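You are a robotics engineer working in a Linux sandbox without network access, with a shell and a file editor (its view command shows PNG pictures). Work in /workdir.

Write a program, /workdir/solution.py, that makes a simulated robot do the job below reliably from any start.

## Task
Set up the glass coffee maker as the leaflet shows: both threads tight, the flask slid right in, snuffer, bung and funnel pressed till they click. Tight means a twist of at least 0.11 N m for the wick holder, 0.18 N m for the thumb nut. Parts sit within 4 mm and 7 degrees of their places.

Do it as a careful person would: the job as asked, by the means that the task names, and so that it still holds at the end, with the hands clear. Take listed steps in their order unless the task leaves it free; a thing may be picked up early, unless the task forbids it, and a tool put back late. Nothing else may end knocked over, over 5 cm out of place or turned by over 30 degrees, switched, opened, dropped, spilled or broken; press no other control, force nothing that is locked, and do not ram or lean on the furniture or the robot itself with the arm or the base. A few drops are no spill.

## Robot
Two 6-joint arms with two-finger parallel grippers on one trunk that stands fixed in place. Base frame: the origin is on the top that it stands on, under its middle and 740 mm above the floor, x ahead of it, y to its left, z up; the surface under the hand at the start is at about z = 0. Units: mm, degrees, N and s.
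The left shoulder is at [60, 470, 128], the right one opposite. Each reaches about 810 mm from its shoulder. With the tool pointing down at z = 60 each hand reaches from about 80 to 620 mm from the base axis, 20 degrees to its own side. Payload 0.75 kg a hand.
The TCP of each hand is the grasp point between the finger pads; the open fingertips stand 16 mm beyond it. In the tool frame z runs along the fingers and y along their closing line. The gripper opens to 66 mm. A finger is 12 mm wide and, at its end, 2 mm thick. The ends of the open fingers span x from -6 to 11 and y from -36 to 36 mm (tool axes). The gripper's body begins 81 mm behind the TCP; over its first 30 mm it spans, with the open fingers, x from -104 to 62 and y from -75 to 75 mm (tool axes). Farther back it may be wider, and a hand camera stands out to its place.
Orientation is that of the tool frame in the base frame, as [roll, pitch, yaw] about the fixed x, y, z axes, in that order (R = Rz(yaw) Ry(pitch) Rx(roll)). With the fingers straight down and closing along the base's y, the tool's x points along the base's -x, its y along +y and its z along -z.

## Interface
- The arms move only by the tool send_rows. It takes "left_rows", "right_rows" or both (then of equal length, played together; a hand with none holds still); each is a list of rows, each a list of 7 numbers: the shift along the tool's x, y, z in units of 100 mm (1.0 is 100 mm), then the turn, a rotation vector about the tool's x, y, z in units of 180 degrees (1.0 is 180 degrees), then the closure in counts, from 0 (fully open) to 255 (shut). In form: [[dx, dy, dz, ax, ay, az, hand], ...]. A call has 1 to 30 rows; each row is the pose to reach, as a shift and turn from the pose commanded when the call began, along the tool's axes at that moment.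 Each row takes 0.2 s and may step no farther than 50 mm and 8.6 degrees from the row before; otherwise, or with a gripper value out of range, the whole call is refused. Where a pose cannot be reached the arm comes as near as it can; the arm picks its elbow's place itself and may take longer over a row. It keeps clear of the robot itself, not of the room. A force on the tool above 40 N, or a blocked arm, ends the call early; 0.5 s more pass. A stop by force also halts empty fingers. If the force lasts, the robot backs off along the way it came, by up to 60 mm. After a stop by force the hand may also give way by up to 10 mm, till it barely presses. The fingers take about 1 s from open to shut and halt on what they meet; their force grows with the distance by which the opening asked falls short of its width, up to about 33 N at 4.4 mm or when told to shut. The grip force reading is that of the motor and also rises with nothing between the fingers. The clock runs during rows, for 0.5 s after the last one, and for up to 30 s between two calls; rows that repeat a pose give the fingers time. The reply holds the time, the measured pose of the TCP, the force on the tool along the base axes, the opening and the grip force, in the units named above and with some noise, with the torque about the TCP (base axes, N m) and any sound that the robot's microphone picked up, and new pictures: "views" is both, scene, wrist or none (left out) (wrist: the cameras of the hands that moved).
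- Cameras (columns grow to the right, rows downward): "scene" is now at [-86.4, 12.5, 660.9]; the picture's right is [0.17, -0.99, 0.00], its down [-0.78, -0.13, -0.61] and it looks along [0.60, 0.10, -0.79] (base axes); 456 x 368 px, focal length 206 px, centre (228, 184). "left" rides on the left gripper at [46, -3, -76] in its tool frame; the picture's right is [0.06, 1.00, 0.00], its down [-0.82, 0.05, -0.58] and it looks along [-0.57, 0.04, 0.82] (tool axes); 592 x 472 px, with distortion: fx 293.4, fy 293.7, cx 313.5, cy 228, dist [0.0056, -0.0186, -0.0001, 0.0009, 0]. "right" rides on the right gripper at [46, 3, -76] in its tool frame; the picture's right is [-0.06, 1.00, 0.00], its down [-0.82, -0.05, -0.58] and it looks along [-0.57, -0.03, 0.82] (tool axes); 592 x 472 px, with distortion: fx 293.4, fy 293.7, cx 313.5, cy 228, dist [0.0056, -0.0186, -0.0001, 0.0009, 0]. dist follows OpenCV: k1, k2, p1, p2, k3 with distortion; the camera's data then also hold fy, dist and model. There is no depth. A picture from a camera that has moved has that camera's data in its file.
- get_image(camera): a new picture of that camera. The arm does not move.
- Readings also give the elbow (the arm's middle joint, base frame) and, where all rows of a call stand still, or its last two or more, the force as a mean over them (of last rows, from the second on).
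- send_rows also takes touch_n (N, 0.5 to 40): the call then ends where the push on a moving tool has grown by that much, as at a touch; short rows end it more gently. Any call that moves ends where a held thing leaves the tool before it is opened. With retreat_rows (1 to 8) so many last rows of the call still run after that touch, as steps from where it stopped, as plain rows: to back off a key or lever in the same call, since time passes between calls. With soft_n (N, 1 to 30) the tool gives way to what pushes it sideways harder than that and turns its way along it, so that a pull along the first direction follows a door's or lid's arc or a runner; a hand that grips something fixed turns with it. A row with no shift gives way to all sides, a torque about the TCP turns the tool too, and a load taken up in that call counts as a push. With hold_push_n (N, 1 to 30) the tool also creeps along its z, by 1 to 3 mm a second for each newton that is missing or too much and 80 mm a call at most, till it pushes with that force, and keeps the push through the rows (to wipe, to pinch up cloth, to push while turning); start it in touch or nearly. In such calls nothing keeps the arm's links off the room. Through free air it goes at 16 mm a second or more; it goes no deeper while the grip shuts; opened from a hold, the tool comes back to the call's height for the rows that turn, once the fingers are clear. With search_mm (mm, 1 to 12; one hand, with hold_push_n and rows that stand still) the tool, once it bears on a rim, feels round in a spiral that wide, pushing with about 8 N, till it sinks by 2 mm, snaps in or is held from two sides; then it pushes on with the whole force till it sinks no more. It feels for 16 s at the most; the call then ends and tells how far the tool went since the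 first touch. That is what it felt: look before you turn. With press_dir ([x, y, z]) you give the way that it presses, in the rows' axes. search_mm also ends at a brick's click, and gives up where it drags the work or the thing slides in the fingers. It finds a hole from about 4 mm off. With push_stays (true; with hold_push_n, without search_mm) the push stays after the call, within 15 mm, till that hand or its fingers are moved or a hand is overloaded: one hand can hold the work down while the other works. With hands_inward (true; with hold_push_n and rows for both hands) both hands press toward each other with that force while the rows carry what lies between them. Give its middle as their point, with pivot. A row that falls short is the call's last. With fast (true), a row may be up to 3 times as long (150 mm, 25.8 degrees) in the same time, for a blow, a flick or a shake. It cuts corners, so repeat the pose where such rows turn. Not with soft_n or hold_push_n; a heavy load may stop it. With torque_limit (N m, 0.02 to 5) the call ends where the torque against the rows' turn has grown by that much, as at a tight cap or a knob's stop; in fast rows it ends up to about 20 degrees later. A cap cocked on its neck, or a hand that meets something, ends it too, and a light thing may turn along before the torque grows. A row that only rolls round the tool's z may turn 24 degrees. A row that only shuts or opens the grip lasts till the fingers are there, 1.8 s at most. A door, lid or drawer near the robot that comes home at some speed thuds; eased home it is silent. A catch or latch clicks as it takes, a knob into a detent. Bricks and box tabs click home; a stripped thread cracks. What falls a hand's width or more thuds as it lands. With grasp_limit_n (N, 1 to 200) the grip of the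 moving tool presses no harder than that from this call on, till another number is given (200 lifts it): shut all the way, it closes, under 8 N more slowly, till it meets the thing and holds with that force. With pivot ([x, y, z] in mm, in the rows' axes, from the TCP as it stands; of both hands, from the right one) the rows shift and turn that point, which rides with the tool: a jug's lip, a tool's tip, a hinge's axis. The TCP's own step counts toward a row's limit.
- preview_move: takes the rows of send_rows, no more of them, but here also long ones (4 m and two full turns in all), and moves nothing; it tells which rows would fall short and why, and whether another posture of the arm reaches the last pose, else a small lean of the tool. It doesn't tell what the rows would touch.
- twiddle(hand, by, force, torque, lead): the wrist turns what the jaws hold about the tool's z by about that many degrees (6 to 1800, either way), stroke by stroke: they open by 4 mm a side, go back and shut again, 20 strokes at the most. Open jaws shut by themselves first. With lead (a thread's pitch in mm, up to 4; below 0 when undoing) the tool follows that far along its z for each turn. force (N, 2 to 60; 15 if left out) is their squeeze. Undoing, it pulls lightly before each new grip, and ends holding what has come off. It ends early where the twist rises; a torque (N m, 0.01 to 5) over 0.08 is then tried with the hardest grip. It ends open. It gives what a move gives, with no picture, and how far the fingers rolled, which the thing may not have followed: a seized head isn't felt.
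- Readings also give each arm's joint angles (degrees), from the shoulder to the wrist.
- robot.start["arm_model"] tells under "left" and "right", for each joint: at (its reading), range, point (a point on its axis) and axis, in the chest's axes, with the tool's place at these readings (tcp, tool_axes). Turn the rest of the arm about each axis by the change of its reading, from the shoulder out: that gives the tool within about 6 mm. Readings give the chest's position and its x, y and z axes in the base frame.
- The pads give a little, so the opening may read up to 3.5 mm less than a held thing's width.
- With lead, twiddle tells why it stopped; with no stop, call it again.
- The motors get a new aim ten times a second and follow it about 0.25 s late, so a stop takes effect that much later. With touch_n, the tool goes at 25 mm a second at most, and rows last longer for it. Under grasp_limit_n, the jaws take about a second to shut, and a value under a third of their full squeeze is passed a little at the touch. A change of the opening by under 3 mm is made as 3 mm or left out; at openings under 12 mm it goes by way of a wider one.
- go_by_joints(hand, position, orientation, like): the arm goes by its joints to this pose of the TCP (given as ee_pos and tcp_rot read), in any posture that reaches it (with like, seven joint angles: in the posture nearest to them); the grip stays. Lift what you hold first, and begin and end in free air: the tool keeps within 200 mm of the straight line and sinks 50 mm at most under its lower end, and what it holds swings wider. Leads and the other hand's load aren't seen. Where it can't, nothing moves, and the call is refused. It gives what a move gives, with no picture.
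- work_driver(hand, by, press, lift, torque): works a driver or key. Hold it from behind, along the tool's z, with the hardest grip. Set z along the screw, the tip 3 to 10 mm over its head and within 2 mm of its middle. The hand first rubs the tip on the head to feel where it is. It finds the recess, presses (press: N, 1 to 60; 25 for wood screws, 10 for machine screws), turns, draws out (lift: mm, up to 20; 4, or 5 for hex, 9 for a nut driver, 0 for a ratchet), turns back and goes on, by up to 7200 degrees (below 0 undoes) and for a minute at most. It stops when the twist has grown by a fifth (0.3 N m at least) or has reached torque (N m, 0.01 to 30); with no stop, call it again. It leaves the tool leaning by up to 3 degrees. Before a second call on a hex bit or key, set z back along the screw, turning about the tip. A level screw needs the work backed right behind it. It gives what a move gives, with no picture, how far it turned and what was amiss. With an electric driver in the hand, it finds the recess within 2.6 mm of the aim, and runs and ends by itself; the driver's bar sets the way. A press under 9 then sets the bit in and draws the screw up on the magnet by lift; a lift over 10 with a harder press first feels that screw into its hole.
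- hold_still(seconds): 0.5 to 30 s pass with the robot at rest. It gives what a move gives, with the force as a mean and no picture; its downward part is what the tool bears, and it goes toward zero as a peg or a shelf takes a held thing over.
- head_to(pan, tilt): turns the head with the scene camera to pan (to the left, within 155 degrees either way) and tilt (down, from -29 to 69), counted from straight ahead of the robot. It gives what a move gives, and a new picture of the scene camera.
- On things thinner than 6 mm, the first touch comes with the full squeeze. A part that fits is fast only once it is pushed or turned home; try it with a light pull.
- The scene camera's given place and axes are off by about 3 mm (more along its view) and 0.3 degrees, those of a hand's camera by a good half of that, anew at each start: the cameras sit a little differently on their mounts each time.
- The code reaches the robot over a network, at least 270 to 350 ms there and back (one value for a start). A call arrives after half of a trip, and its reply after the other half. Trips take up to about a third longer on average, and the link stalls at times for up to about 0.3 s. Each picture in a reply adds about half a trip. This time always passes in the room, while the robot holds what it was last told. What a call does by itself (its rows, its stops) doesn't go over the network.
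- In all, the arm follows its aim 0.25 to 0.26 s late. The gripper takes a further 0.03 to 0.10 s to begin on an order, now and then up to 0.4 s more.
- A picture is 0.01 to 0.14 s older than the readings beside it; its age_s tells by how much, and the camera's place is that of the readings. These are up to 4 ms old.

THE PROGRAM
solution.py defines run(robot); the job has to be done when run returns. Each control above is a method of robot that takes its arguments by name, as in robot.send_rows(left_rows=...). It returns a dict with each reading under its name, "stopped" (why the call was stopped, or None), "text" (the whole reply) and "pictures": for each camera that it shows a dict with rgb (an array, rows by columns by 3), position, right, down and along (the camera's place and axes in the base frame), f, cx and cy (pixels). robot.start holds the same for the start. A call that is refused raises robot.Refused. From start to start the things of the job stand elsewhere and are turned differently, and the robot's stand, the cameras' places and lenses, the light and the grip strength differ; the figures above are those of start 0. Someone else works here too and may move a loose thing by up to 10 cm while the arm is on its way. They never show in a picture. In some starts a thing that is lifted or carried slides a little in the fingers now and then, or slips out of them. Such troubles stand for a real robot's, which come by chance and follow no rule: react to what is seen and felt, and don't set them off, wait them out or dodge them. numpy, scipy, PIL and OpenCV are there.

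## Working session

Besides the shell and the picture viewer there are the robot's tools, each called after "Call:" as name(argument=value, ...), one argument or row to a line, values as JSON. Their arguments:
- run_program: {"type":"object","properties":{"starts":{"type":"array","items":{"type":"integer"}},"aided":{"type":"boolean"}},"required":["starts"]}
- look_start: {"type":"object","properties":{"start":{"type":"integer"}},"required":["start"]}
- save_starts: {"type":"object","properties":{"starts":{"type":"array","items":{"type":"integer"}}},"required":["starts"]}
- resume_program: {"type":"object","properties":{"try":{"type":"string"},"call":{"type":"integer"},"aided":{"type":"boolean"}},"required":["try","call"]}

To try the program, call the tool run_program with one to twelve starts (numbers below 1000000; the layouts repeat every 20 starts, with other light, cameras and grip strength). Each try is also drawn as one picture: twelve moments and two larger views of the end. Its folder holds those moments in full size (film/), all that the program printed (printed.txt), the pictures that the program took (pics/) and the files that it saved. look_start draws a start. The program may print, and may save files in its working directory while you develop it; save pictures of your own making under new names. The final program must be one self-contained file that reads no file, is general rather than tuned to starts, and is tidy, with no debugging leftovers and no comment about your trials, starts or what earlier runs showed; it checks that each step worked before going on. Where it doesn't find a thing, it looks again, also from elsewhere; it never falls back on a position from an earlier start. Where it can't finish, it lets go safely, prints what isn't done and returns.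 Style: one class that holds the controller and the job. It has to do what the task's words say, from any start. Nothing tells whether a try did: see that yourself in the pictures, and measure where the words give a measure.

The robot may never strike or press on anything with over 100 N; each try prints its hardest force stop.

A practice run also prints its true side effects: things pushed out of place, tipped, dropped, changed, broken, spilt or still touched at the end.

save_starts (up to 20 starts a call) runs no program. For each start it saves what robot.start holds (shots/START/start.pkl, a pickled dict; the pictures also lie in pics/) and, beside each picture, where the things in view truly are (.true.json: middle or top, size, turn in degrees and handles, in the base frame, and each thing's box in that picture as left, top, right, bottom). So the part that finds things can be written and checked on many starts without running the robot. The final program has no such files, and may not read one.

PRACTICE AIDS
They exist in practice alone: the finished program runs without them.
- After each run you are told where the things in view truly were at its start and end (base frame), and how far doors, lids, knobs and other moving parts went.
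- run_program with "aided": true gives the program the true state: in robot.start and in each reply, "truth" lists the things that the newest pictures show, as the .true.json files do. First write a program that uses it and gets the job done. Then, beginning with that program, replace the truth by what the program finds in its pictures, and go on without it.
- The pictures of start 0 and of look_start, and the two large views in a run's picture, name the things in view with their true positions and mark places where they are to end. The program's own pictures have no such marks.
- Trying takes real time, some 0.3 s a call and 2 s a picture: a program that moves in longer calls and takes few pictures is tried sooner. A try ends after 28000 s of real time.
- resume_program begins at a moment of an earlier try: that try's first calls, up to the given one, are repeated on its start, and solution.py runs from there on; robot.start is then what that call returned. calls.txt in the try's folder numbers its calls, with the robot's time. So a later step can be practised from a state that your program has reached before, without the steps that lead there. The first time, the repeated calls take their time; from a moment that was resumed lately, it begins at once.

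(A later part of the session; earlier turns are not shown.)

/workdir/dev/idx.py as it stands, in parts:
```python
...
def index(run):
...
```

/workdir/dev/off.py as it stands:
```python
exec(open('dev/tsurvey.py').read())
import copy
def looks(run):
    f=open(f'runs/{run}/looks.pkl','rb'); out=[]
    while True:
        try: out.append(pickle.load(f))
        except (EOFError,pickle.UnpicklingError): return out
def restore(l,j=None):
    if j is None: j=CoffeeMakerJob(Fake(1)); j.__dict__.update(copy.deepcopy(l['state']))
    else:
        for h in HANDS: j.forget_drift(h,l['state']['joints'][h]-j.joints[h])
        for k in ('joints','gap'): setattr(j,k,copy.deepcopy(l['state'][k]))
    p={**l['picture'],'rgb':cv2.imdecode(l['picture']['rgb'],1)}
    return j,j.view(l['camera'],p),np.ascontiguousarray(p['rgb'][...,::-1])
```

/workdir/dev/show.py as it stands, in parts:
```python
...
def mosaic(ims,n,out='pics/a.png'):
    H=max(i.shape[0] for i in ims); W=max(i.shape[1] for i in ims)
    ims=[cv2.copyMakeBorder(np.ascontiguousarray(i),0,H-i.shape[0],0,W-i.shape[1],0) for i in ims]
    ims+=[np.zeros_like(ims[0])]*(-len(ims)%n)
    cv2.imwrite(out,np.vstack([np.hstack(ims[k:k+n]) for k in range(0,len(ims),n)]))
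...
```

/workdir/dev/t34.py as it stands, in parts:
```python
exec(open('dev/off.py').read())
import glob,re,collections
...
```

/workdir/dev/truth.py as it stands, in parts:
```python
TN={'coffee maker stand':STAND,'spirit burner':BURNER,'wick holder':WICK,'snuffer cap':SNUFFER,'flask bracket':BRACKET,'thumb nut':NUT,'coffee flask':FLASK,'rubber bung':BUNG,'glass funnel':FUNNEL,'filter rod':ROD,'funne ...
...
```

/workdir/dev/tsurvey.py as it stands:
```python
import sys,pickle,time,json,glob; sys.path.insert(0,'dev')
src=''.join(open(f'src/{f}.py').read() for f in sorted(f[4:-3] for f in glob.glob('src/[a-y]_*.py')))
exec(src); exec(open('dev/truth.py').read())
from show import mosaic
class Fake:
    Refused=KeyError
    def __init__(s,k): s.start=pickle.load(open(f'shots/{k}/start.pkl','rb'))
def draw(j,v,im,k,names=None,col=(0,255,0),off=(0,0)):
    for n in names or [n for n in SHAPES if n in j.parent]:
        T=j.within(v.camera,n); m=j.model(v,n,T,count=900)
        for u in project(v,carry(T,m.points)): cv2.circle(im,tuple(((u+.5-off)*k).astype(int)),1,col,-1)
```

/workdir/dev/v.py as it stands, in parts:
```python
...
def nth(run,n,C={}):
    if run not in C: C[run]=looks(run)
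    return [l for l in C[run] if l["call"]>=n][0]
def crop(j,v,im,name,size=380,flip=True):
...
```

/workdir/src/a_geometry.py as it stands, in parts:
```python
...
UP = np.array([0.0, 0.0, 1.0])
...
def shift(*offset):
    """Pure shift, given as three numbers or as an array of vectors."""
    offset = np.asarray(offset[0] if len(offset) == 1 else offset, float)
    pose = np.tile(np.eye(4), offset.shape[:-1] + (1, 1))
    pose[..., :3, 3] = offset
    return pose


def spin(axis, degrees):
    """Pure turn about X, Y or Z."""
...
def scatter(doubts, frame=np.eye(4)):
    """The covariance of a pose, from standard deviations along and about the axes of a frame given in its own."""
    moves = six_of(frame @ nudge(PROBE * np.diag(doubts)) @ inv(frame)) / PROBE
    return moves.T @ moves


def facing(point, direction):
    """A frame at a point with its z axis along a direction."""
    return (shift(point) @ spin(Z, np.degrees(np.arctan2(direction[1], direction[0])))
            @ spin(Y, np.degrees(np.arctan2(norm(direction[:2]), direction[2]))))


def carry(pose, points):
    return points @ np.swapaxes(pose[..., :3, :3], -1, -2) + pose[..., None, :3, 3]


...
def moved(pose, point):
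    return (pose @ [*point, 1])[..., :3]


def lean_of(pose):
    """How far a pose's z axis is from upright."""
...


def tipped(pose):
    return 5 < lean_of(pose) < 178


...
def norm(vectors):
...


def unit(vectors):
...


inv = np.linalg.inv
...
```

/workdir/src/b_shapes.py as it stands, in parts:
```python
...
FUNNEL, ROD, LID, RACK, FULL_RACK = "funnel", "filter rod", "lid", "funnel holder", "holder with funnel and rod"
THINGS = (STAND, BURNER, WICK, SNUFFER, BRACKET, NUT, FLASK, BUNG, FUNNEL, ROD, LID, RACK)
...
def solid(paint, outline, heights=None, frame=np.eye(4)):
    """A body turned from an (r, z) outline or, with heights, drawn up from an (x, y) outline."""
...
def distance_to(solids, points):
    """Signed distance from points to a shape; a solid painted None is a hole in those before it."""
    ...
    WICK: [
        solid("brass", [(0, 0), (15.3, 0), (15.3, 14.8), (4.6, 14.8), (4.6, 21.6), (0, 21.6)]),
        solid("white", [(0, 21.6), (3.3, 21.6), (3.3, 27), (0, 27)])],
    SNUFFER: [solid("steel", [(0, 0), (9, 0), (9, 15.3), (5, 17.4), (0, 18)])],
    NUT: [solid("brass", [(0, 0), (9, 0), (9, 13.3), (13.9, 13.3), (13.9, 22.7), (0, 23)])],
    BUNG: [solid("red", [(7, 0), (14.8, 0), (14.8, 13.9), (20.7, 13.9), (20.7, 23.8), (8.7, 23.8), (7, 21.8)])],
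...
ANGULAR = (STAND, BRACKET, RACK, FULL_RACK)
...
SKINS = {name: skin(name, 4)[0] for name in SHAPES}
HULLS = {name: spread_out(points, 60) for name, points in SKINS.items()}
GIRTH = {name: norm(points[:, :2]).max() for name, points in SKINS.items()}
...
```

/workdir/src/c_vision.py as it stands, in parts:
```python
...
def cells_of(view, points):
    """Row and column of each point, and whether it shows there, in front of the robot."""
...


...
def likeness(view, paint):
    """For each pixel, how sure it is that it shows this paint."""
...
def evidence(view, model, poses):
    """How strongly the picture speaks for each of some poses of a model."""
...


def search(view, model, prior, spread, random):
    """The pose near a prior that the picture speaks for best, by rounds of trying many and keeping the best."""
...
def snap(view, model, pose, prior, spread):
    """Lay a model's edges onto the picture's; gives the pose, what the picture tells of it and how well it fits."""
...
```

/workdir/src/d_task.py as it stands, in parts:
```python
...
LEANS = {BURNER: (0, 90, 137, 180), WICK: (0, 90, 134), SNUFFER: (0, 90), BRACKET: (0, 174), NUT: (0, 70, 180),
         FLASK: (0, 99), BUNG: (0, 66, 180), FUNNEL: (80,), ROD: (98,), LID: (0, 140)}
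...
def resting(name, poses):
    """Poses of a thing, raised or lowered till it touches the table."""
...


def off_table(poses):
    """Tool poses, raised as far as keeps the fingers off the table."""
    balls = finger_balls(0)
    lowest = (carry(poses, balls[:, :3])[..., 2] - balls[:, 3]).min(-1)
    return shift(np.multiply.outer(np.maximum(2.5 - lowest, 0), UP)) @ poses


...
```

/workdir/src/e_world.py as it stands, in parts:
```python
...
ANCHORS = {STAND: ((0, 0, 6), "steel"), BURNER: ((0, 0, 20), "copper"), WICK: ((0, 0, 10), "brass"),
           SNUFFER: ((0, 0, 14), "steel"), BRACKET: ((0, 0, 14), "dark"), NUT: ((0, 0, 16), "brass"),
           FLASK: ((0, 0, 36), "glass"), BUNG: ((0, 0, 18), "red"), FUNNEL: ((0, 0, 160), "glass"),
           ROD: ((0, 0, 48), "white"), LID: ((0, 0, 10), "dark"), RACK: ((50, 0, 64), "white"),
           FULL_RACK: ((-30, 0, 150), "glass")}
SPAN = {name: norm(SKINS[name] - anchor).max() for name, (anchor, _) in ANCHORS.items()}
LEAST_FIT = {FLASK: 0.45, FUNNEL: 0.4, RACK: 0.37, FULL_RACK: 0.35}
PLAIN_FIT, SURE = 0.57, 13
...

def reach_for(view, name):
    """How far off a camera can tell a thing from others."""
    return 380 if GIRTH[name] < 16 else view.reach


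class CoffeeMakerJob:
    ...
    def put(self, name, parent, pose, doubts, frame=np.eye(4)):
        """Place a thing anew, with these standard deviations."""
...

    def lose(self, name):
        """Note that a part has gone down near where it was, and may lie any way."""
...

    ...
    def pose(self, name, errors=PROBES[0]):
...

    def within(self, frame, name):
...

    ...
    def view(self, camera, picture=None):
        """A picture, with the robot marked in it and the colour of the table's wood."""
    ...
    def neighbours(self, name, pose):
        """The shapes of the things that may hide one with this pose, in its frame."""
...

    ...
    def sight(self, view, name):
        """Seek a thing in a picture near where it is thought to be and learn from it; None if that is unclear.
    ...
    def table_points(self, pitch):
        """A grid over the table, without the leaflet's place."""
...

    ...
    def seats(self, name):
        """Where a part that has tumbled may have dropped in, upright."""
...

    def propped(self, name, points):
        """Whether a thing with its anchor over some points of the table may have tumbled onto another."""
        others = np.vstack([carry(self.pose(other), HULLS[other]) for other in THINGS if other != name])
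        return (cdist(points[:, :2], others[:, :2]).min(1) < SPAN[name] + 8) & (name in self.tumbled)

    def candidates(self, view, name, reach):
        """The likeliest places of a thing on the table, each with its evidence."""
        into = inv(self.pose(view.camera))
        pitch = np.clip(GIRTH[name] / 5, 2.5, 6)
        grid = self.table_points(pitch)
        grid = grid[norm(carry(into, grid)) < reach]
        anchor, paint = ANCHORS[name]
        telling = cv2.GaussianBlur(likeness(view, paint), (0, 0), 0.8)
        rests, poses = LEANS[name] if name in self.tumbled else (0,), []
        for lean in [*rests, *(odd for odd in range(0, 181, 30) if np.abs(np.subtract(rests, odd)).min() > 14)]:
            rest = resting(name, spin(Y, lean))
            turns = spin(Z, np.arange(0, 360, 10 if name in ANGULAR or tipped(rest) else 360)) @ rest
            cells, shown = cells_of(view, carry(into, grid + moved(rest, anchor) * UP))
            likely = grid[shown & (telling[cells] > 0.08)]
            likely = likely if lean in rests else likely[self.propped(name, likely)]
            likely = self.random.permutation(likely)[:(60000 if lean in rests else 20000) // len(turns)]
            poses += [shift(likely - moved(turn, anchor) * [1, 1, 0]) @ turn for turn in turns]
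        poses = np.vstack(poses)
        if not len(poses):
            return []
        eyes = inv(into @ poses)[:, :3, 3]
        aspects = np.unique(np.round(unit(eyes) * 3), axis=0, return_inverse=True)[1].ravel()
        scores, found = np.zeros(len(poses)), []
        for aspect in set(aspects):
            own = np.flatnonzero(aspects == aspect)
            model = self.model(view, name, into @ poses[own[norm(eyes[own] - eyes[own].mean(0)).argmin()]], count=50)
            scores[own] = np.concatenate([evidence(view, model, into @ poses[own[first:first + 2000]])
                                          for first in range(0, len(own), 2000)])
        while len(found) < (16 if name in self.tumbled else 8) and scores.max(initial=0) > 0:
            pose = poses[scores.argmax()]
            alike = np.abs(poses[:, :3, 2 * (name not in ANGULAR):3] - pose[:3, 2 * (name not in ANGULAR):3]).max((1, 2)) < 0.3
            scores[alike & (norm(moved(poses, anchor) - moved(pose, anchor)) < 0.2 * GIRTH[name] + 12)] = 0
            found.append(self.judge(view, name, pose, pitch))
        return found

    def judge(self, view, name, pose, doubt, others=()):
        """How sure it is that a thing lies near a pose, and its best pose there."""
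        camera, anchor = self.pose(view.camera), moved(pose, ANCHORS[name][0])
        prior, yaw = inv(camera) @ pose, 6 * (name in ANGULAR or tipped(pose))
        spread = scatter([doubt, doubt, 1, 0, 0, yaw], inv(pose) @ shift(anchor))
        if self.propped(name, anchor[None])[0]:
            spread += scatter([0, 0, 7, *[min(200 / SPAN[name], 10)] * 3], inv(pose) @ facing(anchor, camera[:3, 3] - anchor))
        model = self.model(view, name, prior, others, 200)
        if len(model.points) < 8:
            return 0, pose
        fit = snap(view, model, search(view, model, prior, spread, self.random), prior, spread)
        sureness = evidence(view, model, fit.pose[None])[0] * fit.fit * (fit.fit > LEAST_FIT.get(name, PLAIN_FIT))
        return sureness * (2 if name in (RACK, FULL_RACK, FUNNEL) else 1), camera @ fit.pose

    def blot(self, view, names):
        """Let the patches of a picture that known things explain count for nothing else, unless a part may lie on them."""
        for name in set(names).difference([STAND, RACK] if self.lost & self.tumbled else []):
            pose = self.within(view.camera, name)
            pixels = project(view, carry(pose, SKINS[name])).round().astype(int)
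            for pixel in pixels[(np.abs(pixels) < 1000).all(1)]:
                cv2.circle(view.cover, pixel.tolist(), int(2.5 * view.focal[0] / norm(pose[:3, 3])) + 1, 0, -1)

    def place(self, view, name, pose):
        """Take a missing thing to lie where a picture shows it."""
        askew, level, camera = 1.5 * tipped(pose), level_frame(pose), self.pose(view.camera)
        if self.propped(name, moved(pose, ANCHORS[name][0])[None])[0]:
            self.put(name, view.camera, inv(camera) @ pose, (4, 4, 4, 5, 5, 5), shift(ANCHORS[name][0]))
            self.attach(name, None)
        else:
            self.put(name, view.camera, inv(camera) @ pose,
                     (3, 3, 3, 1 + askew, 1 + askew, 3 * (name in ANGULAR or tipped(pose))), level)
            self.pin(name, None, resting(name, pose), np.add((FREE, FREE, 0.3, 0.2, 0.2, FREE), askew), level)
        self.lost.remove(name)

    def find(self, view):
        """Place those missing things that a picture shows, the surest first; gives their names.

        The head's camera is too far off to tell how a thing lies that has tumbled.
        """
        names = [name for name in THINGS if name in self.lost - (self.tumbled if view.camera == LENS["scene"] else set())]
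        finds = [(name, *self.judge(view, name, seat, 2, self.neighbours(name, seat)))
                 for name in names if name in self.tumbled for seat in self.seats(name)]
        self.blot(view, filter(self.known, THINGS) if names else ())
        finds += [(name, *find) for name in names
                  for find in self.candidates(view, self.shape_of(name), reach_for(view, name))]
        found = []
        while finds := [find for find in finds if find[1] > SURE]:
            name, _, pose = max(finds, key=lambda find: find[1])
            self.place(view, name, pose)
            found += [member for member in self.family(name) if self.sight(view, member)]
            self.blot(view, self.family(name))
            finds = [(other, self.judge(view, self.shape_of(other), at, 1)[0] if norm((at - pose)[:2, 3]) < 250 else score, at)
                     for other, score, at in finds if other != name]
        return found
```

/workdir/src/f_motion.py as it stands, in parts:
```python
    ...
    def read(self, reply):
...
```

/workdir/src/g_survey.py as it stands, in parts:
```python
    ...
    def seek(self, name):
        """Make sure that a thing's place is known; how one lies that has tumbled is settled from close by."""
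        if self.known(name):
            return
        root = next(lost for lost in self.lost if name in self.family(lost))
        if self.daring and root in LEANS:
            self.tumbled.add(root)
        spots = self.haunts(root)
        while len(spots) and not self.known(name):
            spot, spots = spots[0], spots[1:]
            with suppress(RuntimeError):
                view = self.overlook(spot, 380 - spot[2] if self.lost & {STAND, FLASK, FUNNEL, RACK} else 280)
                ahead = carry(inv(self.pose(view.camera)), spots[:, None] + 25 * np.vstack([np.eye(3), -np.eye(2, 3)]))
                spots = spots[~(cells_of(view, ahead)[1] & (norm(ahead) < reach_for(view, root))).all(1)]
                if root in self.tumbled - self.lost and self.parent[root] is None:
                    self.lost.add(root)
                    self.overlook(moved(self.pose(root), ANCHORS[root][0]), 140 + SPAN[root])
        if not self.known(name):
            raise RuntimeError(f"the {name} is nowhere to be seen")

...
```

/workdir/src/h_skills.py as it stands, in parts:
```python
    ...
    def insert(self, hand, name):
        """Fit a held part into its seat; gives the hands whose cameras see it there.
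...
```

```bash
cd /workdir && python3 - <<'P'
import sys; sys.path.insert(0,'dev'); from ed import sub
sub('e_world','np.abs(poses[:, :3, 2 * (name not in ANGULAR):3] - pose[:3, 2 * (name not in ANGULAR):3])','np.abs(poses[:, :3, :3] - pose[:3, :3])')
P
cat dev/truth.py; cat > dev/t40.py <<'P'
"""t40.py NAME RUN A B : seek a tumbled part afresh in each look of these calls"""
exec(open('dev/off.py').read())
name=eval(sys.argv[1]); run=sys.argv[2].replace('_','_start'); A,B=map(int,sys.argv[3:5]); truth=None
def mid(n,P): return moved(P,(SKINS[n].min(0)+SKINS[n].max(0))/2*[n in ANGULAR,0,1])
for l in looks(run):
    for t in l['truth'] or []:
        if TN.get(t['name'])==name: truth=t
    if not A<=l['call']<=B: continue
    j,v,im=restore(l); j.lose(name); j.lost={name}; t0=time.time()
    for n in THINGS:
        if n!=name and j.pose(n)[2,3]>-100 and l['camera']!='scene' and cells_of(v,carry(j.within(v.camera,n),HULLS[n]))[1].any(): j.sight(v,n)
    f=[j.judge(v,name,s,2,j.neighbours(name,s)) for s in j.seats(name)]
    j.blot(v,filter(j.known,THINGS)); f+=j.candidates(v,name,reach_for(v,name)); f.sort(key=lambda x:-x[0])
    print(l['call'],l['camera'],f"d{norm(j.pose(v.camera)[:3,3]-truth['centre']):.0f} true tilt {truth['tilt']}",' | '.join(f"{s:.0f} {(mid(name,P)-truth['centre']).round().astype(int)} {lean_of(P):.0f}" for s,P in f[:4]),f'{time.time()-t0:.1f}s')
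P
python3 dev/t40.py WICK 050_7 83 103; python3 dev/t40.py NUT 049_12 290 315;  python3 dev/t40.py FUNNEL 050_3 693 712; python3 dev/t40.py BURNER 050_14 15 40
```

```text
TN={'coffee maker stand':STAND,'spirit burner':BURNER,'wick holder':WICK,'snuffer cap':SNUFFER,'flask bracket':BRACKET,'thumb nut':NUT,'coffee flask':FLASK,'rubber bung':BUNG,'glass funnel':FUNNEL,'filter rod':ROD,'funnel lid':LID,'funnel holder':RACK,'leaflet':'leaflet'}
def truth_pose(t):
    n=TN[t['name']]; T=shift(*t['centre'][:2],t['foot_top_z'][0])@spin(Z,t['yaw'])
    return T@shift({STAND:15,BRACKET:-45.4}.get(n,0),0,0)
def layout(s):
    import glob,json
    out={}
    for k in (s%20,s%20+20,s%20+40,s):
        for f in glob.glob(f'/workdir/shots/{k}/pics/*.true.json'):
            for t in json.load(open(f))['things']:
                if t['name'] in TN: out[TN[t['name']]]=truth_pose(t)
    if RACK not in out and ROD in out: out[RACK]=shift(out[FUNNEL][:3,3]*[1,1,0])@spin(Z,np.degrees(np.arctan2(*(out[ROD]-out[FUNNEL])[1::-1,3])))@shift(30,0,0)
    if RACK in out: out[FULL_RACK]=out[RACK]
    return out
np.set_printoptions(precision=2,suppress=True,linewidth=200)
DEBUG=False
83 scene d731 true tilt 178 -3 [-63  13  35] 9 0.4s
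87 left d256 true tilt 178 24 [  1  -4 -11] 157 | 23 [ -1  -1 -14] 172 | 22 [  0  -4 -14] 157 | 22 [  0   0 -11] 161 5.1s
90 right d393 true tilt 178 0 [-64  12  36] 0 | 0 [  37 -365   -3] 134 | 0 [  37 -365   -3] 134 | 0 [  38 -365   -3] 134 3.6s
92 right d471 true tilt 178 0 [-64  12  36] 0 | 0 [ -74 -587   -2] 134 | -0 [-146 -391   -2] 136 | 0 [-146 -385    5] 69 1.2s
95 right d399 true tilt 178 0 [-64  12  36] 0 | -0 [ -87 -524    1] 90 | -0 [ -85 -518    1] 90 | -0 [ -87 -507   -2] 134 1.8s
98 left d296 true tilt 178 26 [ 8 -4 -9] 146 | 25 [ 2  0 -1] 179 | 21 [ 3 -1  1] 148 | 18 [ 3 -2 -3] 178 3.6s
100 left d272 true tilt 178 0 [-63  20  39] 8 | 0 [-51 -51   5] 177 | 0 [-102   35    2] 152 | 0 [-161  262    1] 131 3.8s
102 left d268 true tilt 178 27 [ 4 -5 -8] 153 | 23 [1 0 1] 172 | 22 [ 3 -6 -9] 153 | 22 [ 4 -5  1] 135 2.9s
291 scene d812 true tilt 180 -0 [-31 294 199] 17 0.2s
294 right d296 true tilt 180 32 [ 8 -2 -1] 180 | 0 [-30 293 201] 0 | 0 [11  5 -1] 0 | 0 [ 8 -3 -1] 70 0.7s
297 right d318 true tilt 180 0 [-30 293 201] 0 | 0 [ -2 277   1] 32 | 0 [-21 290  -2] 42 | 0 [  1 280   2] 32 1.0s
299 right d316 true tilt 180 0 [-30 293 201] 0 1.1s
301 right d267 true tilt 180 30 [ 9 -2 -1] 180 | 23 [ 8  1 -1] 0 | 11 [-23 286   4] 37 | 9 [-43 293   2] 65 1.8s
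304 right d330 true tilt 180 28 [ 8 -1 -1] 180 | 0 [-30 293 201] 0 | 0 [ 8 -1  0] 70 | 0 [16 -4 -1] 0 1.2s
306 right d287 true tilt 180 0 [-30 293 201] 0 | -0 [ -83 -165    0] 70 | 0 [-104 -207    0] 70 | 0 [-123 -169    0] 70 1.3s
309 right d282 true tilt 180 8 [-52 333   1] 90 | 0 [-30 293 201] 0 | 0 [-42 309  11] 90 | 0 [-15 302   3] 30 2.7s
311 right d296 true tilt 180 0 [-31 293 201] 0 | 0 [-44 316  -3] 70 | 0 [-57 296   7] 70 | 0 [-44 316   4] 95 2.1s
313 right d415 true tilt 180 0 [-30 293 201] 0 | 0 [ 10 329   1] 1 | 0 [ 25 359   0] 1 | 0 [ 25 371   3] 24 2.4s
315 right d367 true tilt 180 -0 [-27 291 201] 16 | 0 [-56 332  -5] 26 | 0 [-64 326  12] 151 | 0 [-56 333  -4] 31 3.8s
694 scene d577 true tilt 0 12 [-2 -4  3] 2 | 5 [  71 -211  -30] 30 | -0 [ 120 -182   83] 1 | 0 [ 318 -619 -100] 80 3.4s
698 right d202 true tilt 0 18 [ 0 -2 -2] 1 | 0 [ 118 -184   83] 0 | 0 [ 52  64 -29] 30 | 0 [ 11 251 -67] 60 2.5s
700 right d159 true tilt 0 8 [ 2 -1 -2] 0 | 0 [ 118 -183   83] 0 | 0 [223 204 -31] 29 | 0 [195 166 -31] 30 2.6s
703 scene d577 true tilt 0 11 [-1 -4  0] 2 | -0 [ 119 -183   83] 1 | 0 [ 319 -427 -101] 80 | 0 [ 317 -632 -101] 80 3.1s
706 right d202 true tilt 0 20 [ 1 -2 -1] 1 | 0 [ 118 -184   83] 0 | 0 [114 261 -44] 119 | 0 [-46 244 -70] 61 2.6s
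708 right d161 true tilt 1 12 [ 2 -1 -1] 0 | 0 [ 118 -183   83] 0 | 0 [ 236  209 -100] 81 | -0 [-38 227 -42] 119 2.8s
16 right d161 true tilt 0 0 [-141  219    6] 0 | 0 [ 65 -42   7] 90 | 0 [ 59 -34   3] 137 | 0 [ 57 -30   8] 90 1.5s
18 scene d804 true tilt 0 34 [-4  1  3] 137 | 28 [-8  4  0] 180 | 27 [-3  4  2] 137 | 26 [-6  0  3] 137 1.5s
20 right d161 true tilt 0 23 [ 3 -1  1] 0 | 0 [-139  219    6] 0 | 0 [ 2 -7  1] 137 | 0 [ 9 -6  2] 137 1.4s
22 scene d802 true tilt 0 28 [-4 -1  3] 137 | 27 [-4  0  2] 137 | 27 [-5  4  0] 180 | 27 [0 5 2] 137 1.1s
24 right d160 true tilt 0 26 [ 3 -1  1] 0 | 0 [-139  218    6] 0 | 0 [ 7 -5  4] 137 | 0 [ 7 -1  0] 137 1.1s
26 scene d801 true tilt 0 25 [-1  1  2] 137 | 18 [0 3 2] 136 | 16 [-2 -2  4] 122 | 14 [ 1 -1  7] 90 1.1s
28 right d159 true tilt 0 0 [-139  218    6] 0 | 0 [ 2 -6 -6] 129 | 0 [  9 -12  -1] 90 | 0 [  4  -5 -11] 135 1.3s
30 scene d801 true tilt 0 14 [2 1 7] 88 | 14 [-2 -2  4] 120 | 12 [3 2 7] 90 | 12 [3 0 4] 123 1.7s
32 right d159 true tilt 0 19 [ 3 -1  0] 0 | 0 [-139  218    6] 0 | 0 [  6  -2 -12] 153 | 0 [ 6  2 -4] 129 1.8s
34 right d163 true tilt 0 -0 [-140  218    6] 4 | 0 [  9  -4 -12] 127 | 0 [ 10   1 -11] 122 | 0 [ 3 -1  1] 16 1.6s
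36 right d116 true tilt 0 0 [-139  218    6] 0 | 0 [13  0 -2] 94 | 0 [  4  -7 -10] 126 | 0 [ 8  3 -1] 95 1.3s
```

```bash
cd /workdir && cat dev/show.py | head -30; python3 dev/v.py WICK 050_7:102 BURNER 050_14:34,36 
```

```text
import sys,pickle,cv2,numpy as np
def mosaic(ims,n,out='pics/a.png'):
    H=max(i.shape[0] for i in ims); W=max(i.shape[1] for i in ims)
    ims=[cv2.copyMakeBorder(np.ascontiguousarray(i),0,H-i.shape[0],0,W-i.shape[1],0) for i in ims]
    ims+=[np.zeros_like(ims[0])]*(-len(ims)%n)
    cv2.imwrite(out,np.vstack([np.hstack(ims[k:k+n]) for k in range(0,len(ims),n)]))
if __name__=='__main__':
    L=pickle.load(open(sys.argv[1]+'/log.pkl','rb')); ims=[]
    for i,r in enumerate(L):
        if r.get('tag') and r['pictures']:
            for c,p in r['pictures'].items():
                im=np.ascontiguousarray(p['rgb'][::-1,::-1,::-1]); cv2.putText(im,f"{i} {r['tag']}",(150,460),0,0.7,(0,255,255),2); ims.append(im[150:,100:460])
    print(len(ims)); mosaic(ims,6)
```

View /workdir/pics/a.png

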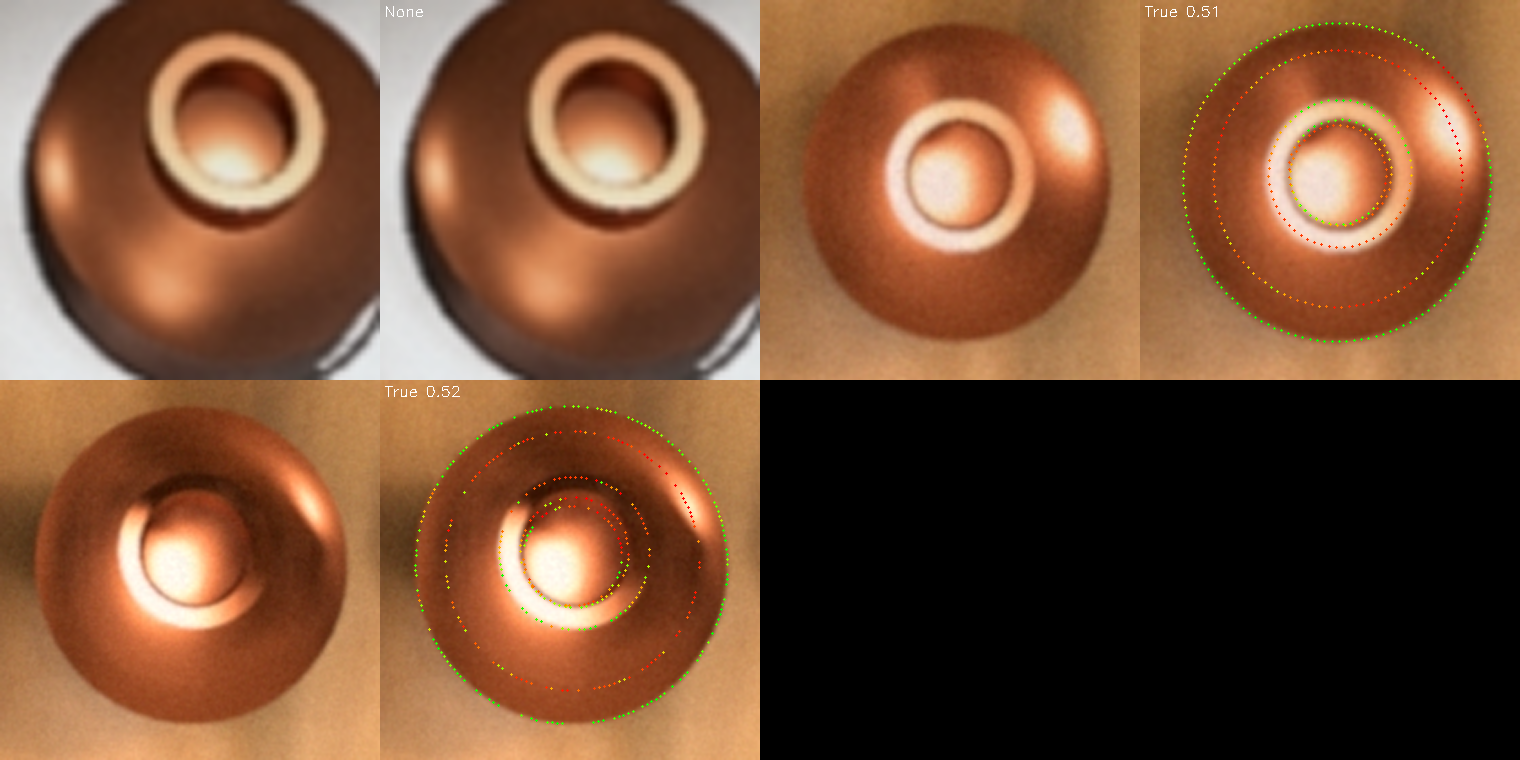

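```bash
cd /workdir && python3 - <<'P'
import sys; sys.path.insert(0,'dev'); from ed import sub
sub('b_shapes','''(25.8, 22), (20.3, 26), (10.9, 26), (10.9, 36), (7.85, 36), (7.85, 26),
                              (0, 26)])],''','''(25.8, 22), (22.5, 24.7), (17, 26), (10.9, 26), (10.9, 36),
                              (7.85, 36), (7.85, 26), (0, 26)])],''')
P
cat > dev/t41.py <<'P'
"""t41.py NAME RUN:CALL,.. : seek a tumbled part afresh and draw it"""
exec(open('dev/v.py').read().split("if __name__")[0])
ims=[]
for s in sys.argv[1:]:
    if ':' not in s: name=eval(s); continue
    run,ns=s.split(':')
    for n in ns.split(','):
        j,v,im=restore(nth(run.replace('_','_start'),int(n))); j.lose(name); j.lost={name}; c=v.cover.copy()
        for n in THINGS:
            if n!=name and j.pose(n)[2,3]>-100 and cells_of(v,carry(j.within(v.camera,n),HULLS[n]))[1].any(): j.sight(v,n)
        print(j.find(v),lean_of(j.pose(name)).round()); v.cover=c; ims+=crop(j,v,im,name,300)
mosaic(ims,6)
P
python3 dev/t41.py WICK 050_7:87,98,102 NUT 049_12:294,301 BURNER 050_14:34
```

```text
['wick holder'] 165.0
['wick holder'] 179.0
['wick holder'] 153.0
['thumb nut'] 180.0
['thumb nut'] 180.0
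[] 0.0
```

View /workdir/pics/a.png

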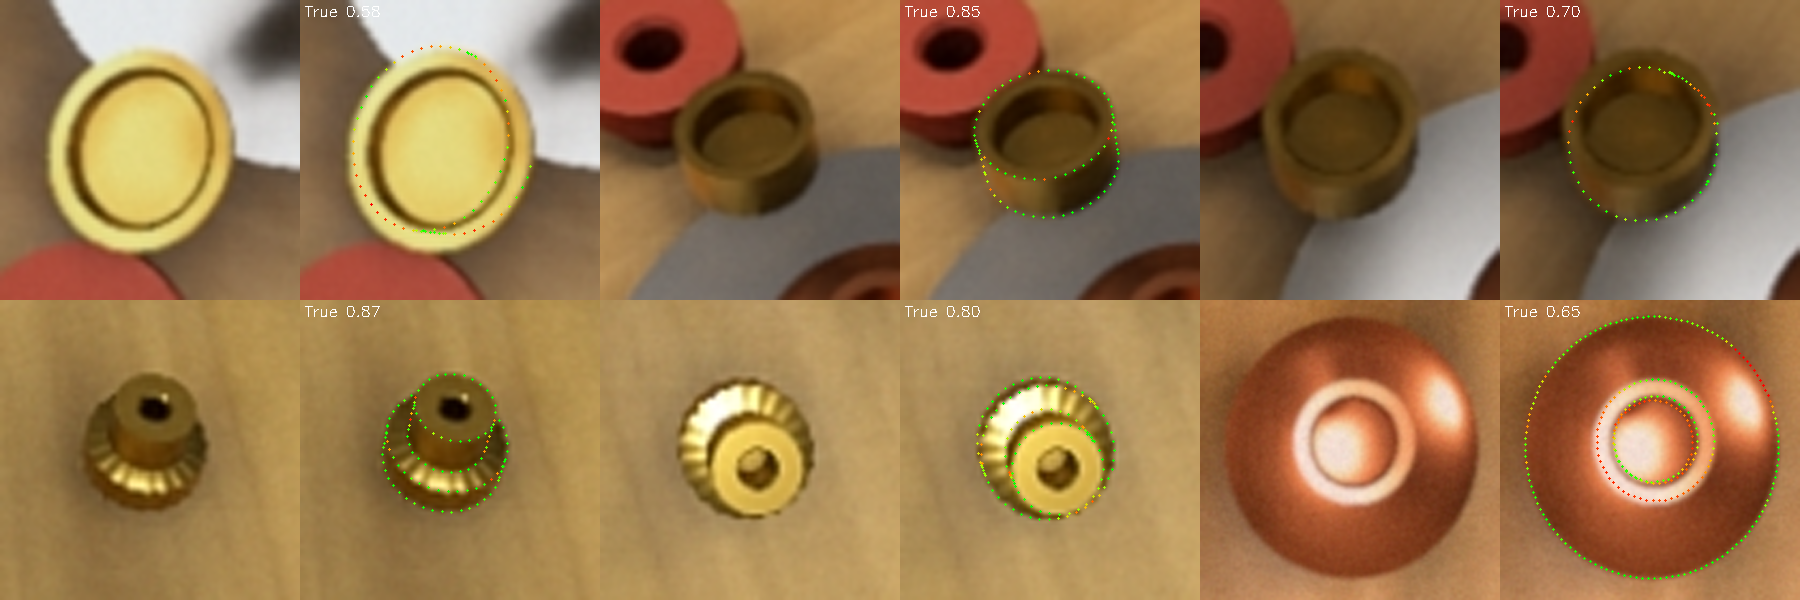

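```bash
cd /workdir && python3 - <<'P'
import sys; sys.path.insert(0,'dev'); from ed import sub
sub('b_shapes','solid("brass", [(0, 0), (15.3, 0), (15.3, 14.8),','solid("brass", [(0, 10), (11.6, 10), (11.6, 0), (15.3, 0), (15.3, 14.8),')
sub('b_shapes','solid("brass", [(0, 0), (9, 0), (9, 13.3),','solid("brass", [(0, 12), (3, 12), (3, 0), (9, 0), (9, 13.3),')
s=open('src/e_world.py').read()
a,b=s.index('    def propped(self'),s.index('    def blot(self')
s=s[:a]+'''    def propped(self, name, points):
        """Whether a thing with its anchor over some points of the table may have tumbled onto another."""
        others = np.vstack([carry(self.pose(other), HULLS[other]) for other in THINGS if other != name])
        return (cdist(points[:, :2], others[:, :2]).min(1) < SPAN[name] + 8) & (name in self.tumbled)

    def landed(self, view, name, pose):
        """A pose, moved along the line of sight till the thing just clears the table and its neighbours."""
        shifts = np.outer(np.arange(-15, 26), unit(self.pose(view.camera)[:3, 3] - anchor_of(name, pose)))
        points = carry(pose, HULLS[name]) + shifts[:, None]
        rooms = [distance_to(shape, carry(inv(pose), points)) + 2 for shape in self.neighbours(name, pose)]
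        return shift(shifts[np.min([points[..., 2], *rooms], (0, 2)).clip(max=-0.5).argmax()]) @ pose

    def candidates(self, view, name, reach):
        """The likeliest places of a thing on the table, each with its evidence."""
        into, height = inv(self.pose(view.camera)), self.pose(view.camera)[2, 3]
        pitch = np.clip(GIRTH[name] / 5, 2.5, 6) * np.clip(height / 300, 0.6, 1)
        grid = self.table_points(pitch)
        grid = grid[norm(carry(into, grid)) < reach]
        telling = cv2.GaussianBlur(likeness(view, ANCHORS[name][1]), (0, 0), 0.7 * pitch * view.focal[0] / height)
        rests, found = LEANS[name] if name in self.tumbled else (0,), []
        for lean in [*rests, *(odd for odd in range(0, 181, 30) if np.abs(np.subtract(rests, odd)).min() > 14)]:
            rest = resting(name, spin(Y, lean))
            turns = spin(Z, np.arange(0, 360, 10 if name in ANGULAR or tipped(rest) else 360)) @ rest
            cells, shown = cells_of(view, carry(into, grid + anchor_of(name, rest) * UP))
            likely = grid[shown & (telling[cells] > 0.08)]
            likely = likely if lean in rests else likely[self.propped(name, likely)]
            likely = self.random.permutation(likely)[:(60000 if lean in rests else 20000) // len(turns)]
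            poses = np.vstack([shift(likely - anchor_of(name, turn) * [1, 1, 0]) @ turn for turn in turns])
            count = 8 if name not in self.tumbled else 4 if lean in rests else 2
            found += [self.judge(view, name, pose, pitch) for pose in self.shortlist(view, name, poses, count)]
        return found

    def shortlist(self, view, name, poses, count):
        """A few of some poses, unlike each other, that a picture speaks for most."""
        ahead, anchors = inv(self.pose(view.camera)) @ poses, anchor_of(name, poses)
        eyes = inv(ahead)[:, :3, 3]
        aspects = np.round(unit(eyes) * 3) @ [1, 7, 49]
        scores, best = np.zeros(len(poses)), []
        for aspect in set(aspects):
            own = np.flatnonzero(aspects == aspect)
            model = self.model(view, name, ahead[own[norm(eyes[own] - eyes[own].mean(0)).argmin()]], count=50)
            scores[own] = np.concatenate([evidence(view, model, ahead[own[first:first + 2000]])
                                          for first in range(0, len(own), 2000)])
        while len(best) < count and scores.max(initial=0) > 0:
            best.append(scores.argmax())
            alike = np.abs(poses[:, :3, :3] - poses[best[-1], :3, :3]).max((1, 2)) < 0.3
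            scores[alike & (norm(anchors - anchors[best[-1]]) < 0.2 * GIRTH[name] + 12)] = 0
        return poses[best]

    def judge(self, view, name, pose, doubt, seated=False):
        """How sure it is that a thing lies near a pose, and its best pose there."""
        camera, yaw = self.pose(view.camera), 6 * (name in ANGULAR or tipped(pose))
        propped = not seated and self.propped(name, anchor_of(name, pose)[None])[0]
        for askew in (min(200 / SPAN[name], 10), 2) if propped else (0,):
            pose = self.landed(view, name, pose) if propped else pose
            prior = inv(camera) @ pose
            spread = scatter([doubt, doubt, 1, askew, askew, max(askew, yaw)], inv(pose) @ shift(anchor_of(name, pose)))
            model = self.model(view, name, prior, self.neighbours(name, pose) if seated else (), 200)
            if len(model.points) < 8:
                return 0, pose
            fit = snap(view, model, search(view, model, prior, spread, self.random), prior, spread)
            pose, doubt = camera @ fit.pose, 1
        sureness = evidence(view, model, fit.pose[None])[0] * fit.fit * (fit.fit > LEAST_FIT.get(name, PLAIN_FIT))
        return sureness * (2 if name in (RACK, FULL_RACK, FUNNEL) else 1), pose

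'''+s[b:]
open('src/e_world.py','w').write(s)
sub('e_world','self.judge(view, name, seat, 2, self.neighbours(name, seat))','self.judge(view, name, seat, 2, seated=True)')
sub('e_world','moved(pose, ANCHORS[name][0])[None]','anchor_of(name, pose)[None]')
sub('e_world','def reach_for(','''def anchor_of(name, poses):
    return moved(poses, ANCHORS[name][0])


def reach_for(''')
sub('g_survey','moved(pose, ANCHORS[name][0])','anchor_of(name, pose)')
sub('g_survey','moved(self.pose(root), ANCHORS[root][0])','anchor_of(root, self.pose(root))')
sub('dev/t40.py','j.neighbours(name,s)','True')
P
python3 dev/t40.py WICK 050_7 87 103; python3 dev/t40.py NUT 049_12 290 309;  python3 dev/t40.py FUNNEL 050_3 693 700; python3 dev/t40.py BURNER 050_14 20 40; python3 dev/t40.py FLASK 045_3 25 40
```

```text
87 left d256 true tilt 178 28 [1 0 0] 176 | 26 [ 1 -2  0] 169 | 25 [ 1 -1 -1] 172 | 24 [1 0 0] 173 3.7s
90 right d393 true tilt 178 0 [-64  12  36] 0 | 0 [  38 -358    0] 0 | 0 [ 112 -255   -1] 0 | 0 [  36 -362    1] 90 2.0s
92 right d471 true tilt 178 0 [-64  12  36] 0 | -0 [ -67 -574   -3] 134 | 0 [ -78 -585   -3] 134 0.9s
95 right d399 true tilt 178 0 [-64  12  36] 0 | -0 [ -86 -523    1] 90 | -0 [  45 -471    2] 90 | -0 [-112 -540    1] 90 1.5s
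98 left d296 true tilt 178 18 [ 1  0 -1] 178 | -0 [-70   9  35] 0 | 0 [ 9 -4  0] 3 | 0 [-107   36   10] 6 3.4s
100 left d272 true tilt 178 12 [-170  259   -7] 90 | 0 [-58  10  36] 0 | 0 [-49 -43  29] 17 | 0 [-54 -32  10] 5 4.0s
102 left d268 true tilt 178 22 [ 2 -1 -1] 178 | 21 [ 4 -5  2] 148 | 18 [ 2 -5  2] 152 | 16 [ 5 -6  0] 131 3.3s
291 scene d812 true tilt 180 -0 [-31 295 201] 0 0.2s
294 right d296 true tilt 180 31 [ 8 -2 -1] 180 | 0 [-30 293 201] 0 | 0 [11  4 -1] 0 | 0 [ 9  0 -2] 0 0.7s
297 right d318 true tilt 180 0 [-30 293 201] 0 | -0 [  1 285   5] 72 | 0 [ -1 291   8] 74 | 0 [-15 269   5] 31 1.3s
299 right d316 true tilt 180 0 [-30 293 201] 0 1.1s
301 right d267 true tilt 180 26 [ 9 -2 -1] 180 | 23 [ 8  1 -1] 0 | 15 [-22 278  14] 39 | 12 [-25 276  15] 35 1.8s
304 right d330 true tilt 180 26 [ 8 -1 -1] 180 | 0 [-30 293 201] 0 | 0 [16 -4 -2] 0 | 0 [17 -5  0] 0 0.8s
306 right d287 true tilt 180 0 [-30 293 201] 0 | -0 [ 202 -166    0] 0 | -0 [ 202 -140   -1] 0 | -0 [ 175 -217    0] 70 1.0s
309 right d282 true tilt 180 0 [-30 293 201] 0 | 0 [-19 276   8] 2 | 0 [-14 295  15] 18 | 0 [  9 313   9] 9 2.7s
694 scene d577 true tilt 0 10 [ 1 -1 -1] 0 | 5 [ 20  16 -18] 3 | 4 [ 107 -158  -26] 179 | 4 [ -73 -121  -34] 30 2.3s
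698 right d202 true tilt 0 16 [ 0  0 -2] 0 | 0 [ 118 -184   83] 0 | 0 [  92  189 -104] 78 | -0 [  99  189 -101] 81 2.5s
700 right d159 true tilt 0 6 [-1 -3  0] 0 | 0 [ 118 -183   83] 0 | -0 [  30  113 -102] 79 | -0 [ 127   85 -103] 79 2.8s
20 right d161 true tilt 0 23 [ 3 -1  1] 0 | 0 [-139  219    6] 0 | 0 [4 2 6] 90 | 0 [ 13 -10   7] 90 1.4s
22 scene d802 true tilt 0 30 [-3  0  2] 137 | 28 [-1  5  2] 137 | 27 [-4  0  2] 137 | 27 [-5  4  0] 180 1.1s
24 right d160 true tilt 0 24 [ 3 -1  1] 0 | 0 [-139  218    6] 0 | 0 [ 10 -12   7] 90 | 0 [ 12 -10   7] 90 1.2s
26 scene d801 true tilt 0 24 [-8  5 12] 137 | 22 [-9  7 13] 137 | 16 [-9  3 18] 124 | 16 [-6  4 15] 123 1.2s
28 right d159 true tilt 0 0 [-139  218    6] 0 | 0 [ 8 -4  8] 19 | 0 [ 7 -3  6] 15 | 0 [ 10 -12  13] 100 1.9s
30 scene d801 true tilt 0 16 [-6  2 15] 124 | 16 [-5  3 14] 124 | 13 [-3  2  0] 179 | 13 [0 0 8] 87 1.4s
32 right d159 true tilt 0 0 [-139  218    6] 0 | 0 [ 7 -5  8] 20 | 0 [  5 -10   6] 8 | 0 [ 12 -13  24] 98 2.2s
34 right d163 true tilt 0 26 [ 4 -1  1] 2 | -0 [-140  219    6] 0 | 0 [ 4 -5 14] 99 | 0 [ 6  3 28] 90 2.2s
36 right d116 true tilt 0 0 [-139  218    6] 0 | 0 [4 1 9] 6 | 0 [ 4 -3  9] 10 | 0 [ 6 -5  8] 91 2.0s
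26 right d265 true tilt 0 0 [ -215  -195 -5100] 0 | 0 [ 135 -391    0] 0 | 0 [ 117 -380    0] 0 | -0 [ 161 -364  -27] 99 4.3s
28 left d206 true tilt 92 0 [  -83  -255 -5076] 0 | 0 [-123 -214   23] 0 | 0 [  54 -262   22] 2 | -0 [  97 -244   35] 1 4.3s
35 right d282 true tilt 92 7 [ 247 -389   -1] 91 | 0 [  -83  -255 -5076] 0 | 0 [ 246 -284   23] 2 | 0 [ 249 -431   22] 1 5.1s
36 left d206 true tilt 92 2 [  91 -468   22] 180 | 1 [  96 -560   -3] 99 | 0 [  -83  -255 -5076] 0 | 0 [-116 -206   24] 0 5.5s
```

```bash
cd /workdir && python3 - <<'P'
import sys; sys.path.insert(0,'dev'); from ed import sub
s=open('src/e_world.py').read()
a,b=s.index('    def judge(self'),s.index('    def blot(self')
s=s[:a]+'''    def judge(self, view, name, pose, doubt, askew=0, others=()):
        """How sure it is that a thing lies near a pose, and its best pose there."""
        camera, anchor, yaw = self.pose(view.camera), anchor_of(name, pose), 6 * (name in ANGULAR or tipped(pose))
        prior = inv(camera) @ pose
        spread = (scatter([doubt, doubt, 1, askew, askew, max(askew, yaw)], inv(pose) @ shift(anchor))
                  + scatter([0, 0, askew / 2, 0, 0, 0], inv(pose) @ facing(anchor, camera[:3, 3] - anchor)))
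        model = self.model(view, name, prior, others, 200)
        if len(model.points) < 8:
            return 0, pose
        fit = snap(view, model, search(view, model, prior, spread, self.random), prior, spread)
        sureness = evidence(view, model, fit.pose[None])[0] * fit.fit * (fit.fit > LEAST_FIT.get(name, PLAIN_FIT))
        return sureness * (2 if name in (RACK, FULL_RACK, FUNNEL) else 1), camera @ fit.pose

    def weigh(self, view, name, pose, doubt):
        """The evidence for a thing lying near a pose, flat on the table or propped on another, and its best pose."""
        flat = self.judge(view, name, pose, doubt)
        if not self.propped(name, anchor_of(name, pose)[None])[0]:
            return flat
        askew = self.judge(view, name, pose, doubt, min(200 / SPAN[name], 10))[1]
        sureness, askew = self.judge(view, name, self.landed(view, name, askew), 1, 2)
        fair = at_rest(name, self.landed(view, name, flat[1]), 4) and flat[0] >= 0.85 * sureness
        return flat if fair else (0.9 * sureness, askew)

'''+s[b:]
open('src/e_world.py','w').write(s)
sub('e_world','self.judge(view, name, pose, pitch) for pose','self.weigh(view, name, pose, pitch) for pose')
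sub('e_world','self.judge(view, name, seat, 2, seated=True)','self.judge(view, name, seat, 2, 1, self.neighbours(name, seat))')
sub('e_world','''        if self.propped(name, anchor_of(name, pose)[None])[0]:
            self.put(name, view.camera, inv(camera) @ pose, (4, 4, 4, 5, 5, 5)''','''        if name in self.tumbled and not at_rest(name, pose, 3):
            self.put(name, view.camera, inv(camera) @ pose, (3, 3, 3, 4, 4, 4)''')
sub('d_task','def off_table(','''def at_rest(name, pose, slack):
    """Whether a part lies on the table by itself, within this many mm."""
    return abs((resting(name, pose) - pose)[2, 3]) < slack and np.abs(LEANS[name] - lean_of(pose)).min() < 0.5


def off_table(''')
sub('dev/t40.py','j.judge(v,name,s,2,True)','j.judge(v,name,s,2,1,j.neighbours(name,s))')
P
python3 dev/t40.py WICK 050_7 87 103 | grep left; python3 dev/t40.py NUT 049_12 294 304;  python3 dev/t40.py FUNNEL 050_3 693 700; python3 dev/t40.py BURNER 050_14 20 40 | grep right
```

```text
87 left d256 true tilt 178 21 [ 2 -1  1] 172 | 21 [ 2 -2  0] 171 | 20 [2 0 0] 177 | 20 [ 1 -2  0] 169 5.8s
98 left d296 true tilt 178 16 [ 2  0 -1] 178 | 15 [ 1  0 -1] 175 | 10 [ 6 -3  1] 125 | 7 [ 0  6 12] 60 5.8s
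100 left d272 true tilt 178 8 [ 2 -1 -1] 175 | 0 [-65  18  36] 0 | 0 [-49 -43  18] 9 | 0 [-54 -31  11] 15 6.7s
102 left d268 true tilt 178 20 [ 2 -1 -1] 179 | 19 [ 4 -5  2] 149 | 17 [ 3 -5  3] 149 | 16 [ 4 -5  2] 149 4.3s
294 right d296 true tilt 180 31 [ 8 -2 -1] 180 | 30 [ 9 -2  0] 180 | 0 [-30 293 201] 0 | 0 [11  4 -1] 0 0.8s
297 right d318 true tilt 180 0 [-30 293 201] 0 | -0 [  1 285   4] 72 | -0 [ -2 292   7] 78 | -0 [-15 271   5] 33 1.5s
299 right d316 true tilt 180 0 [-30 293 201] 0 1.3s
301 right d267 true tilt 180 26 [ 9 -2 -1] 180 | 23 [ 8  1 -1] 0 | 13 [-39 278  15] 38 | 9 [-41 285  11] 62 2.2s
304 right d330 true tilt 180 27 [ 8 -1 -1] 180 | 0 [-30 293 201] 0 | 0 [16 -4 -2] 0 | 0 [17 -5  0] 0 0.9s
694 scene d577 true tilt 0 12 [ 0 -3 -1] 2 | 3 [ 128 -229  -56] 58 | 2 [ 22  15 -18] 4 | 2 [  81 -220  -23] 32 2.7s
698 right d202 true tilt 0 18 [-1 -3 -1] 1 | 2 [-18 266 -74] 63 | 0 [ 118 -184   83] 0 | -0 [ 143  155 -100] 80 3.1s
700 right d159 true tilt 0 8 [-2 -4 -1] 1 | 0 [ 118 -183   83] 0 | -0 [ -17  188 -100] 80 | -0 [ 115  381 -101] 80 3.2s
20 right d161 true tilt 0 23 [ 3 -1  1] 0 | 0 [-139  219    6] 0 | 0 [4 2 6] 90 | 0 [ 13 -10   7] 90 1.5s
24 right d160 true tilt 0 24 [ 3 -1  0] 0 | 0 [-139  218    6] 0 | 0 [16 -4  6] 90 | 0 [  7 -12   7] 90 1.2s
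28 right d159 true tilt 0 0 [-139  218    6] 0 | 0 [ 6 -5  0] 0 | 0 [12 -4 17] 6 | 0 [ 15 -10  15] 85 2.9s
32 right d159 true tilt 0 20 [ 3 -1  0] 0 | 0 [-139  218    6] 0 | 0 [ 4 -6  0] 0 | 0 [13 -9  6] 90 3.6s
34 right d163 true tilt 0 21 [ 4 -1  1] 0 | -0 [-140  218    6] 0 | 0 [ 8 -3 14] 93 | 0 [ 8 -4 15] 85 3.8s
36 right d116 true tilt 0 22 [4 0 1] 2 | 22 [4 0 1] 1 | 0 [-139  218    6] 0 | 0 [ 8  0 15] 95 3.0s
```

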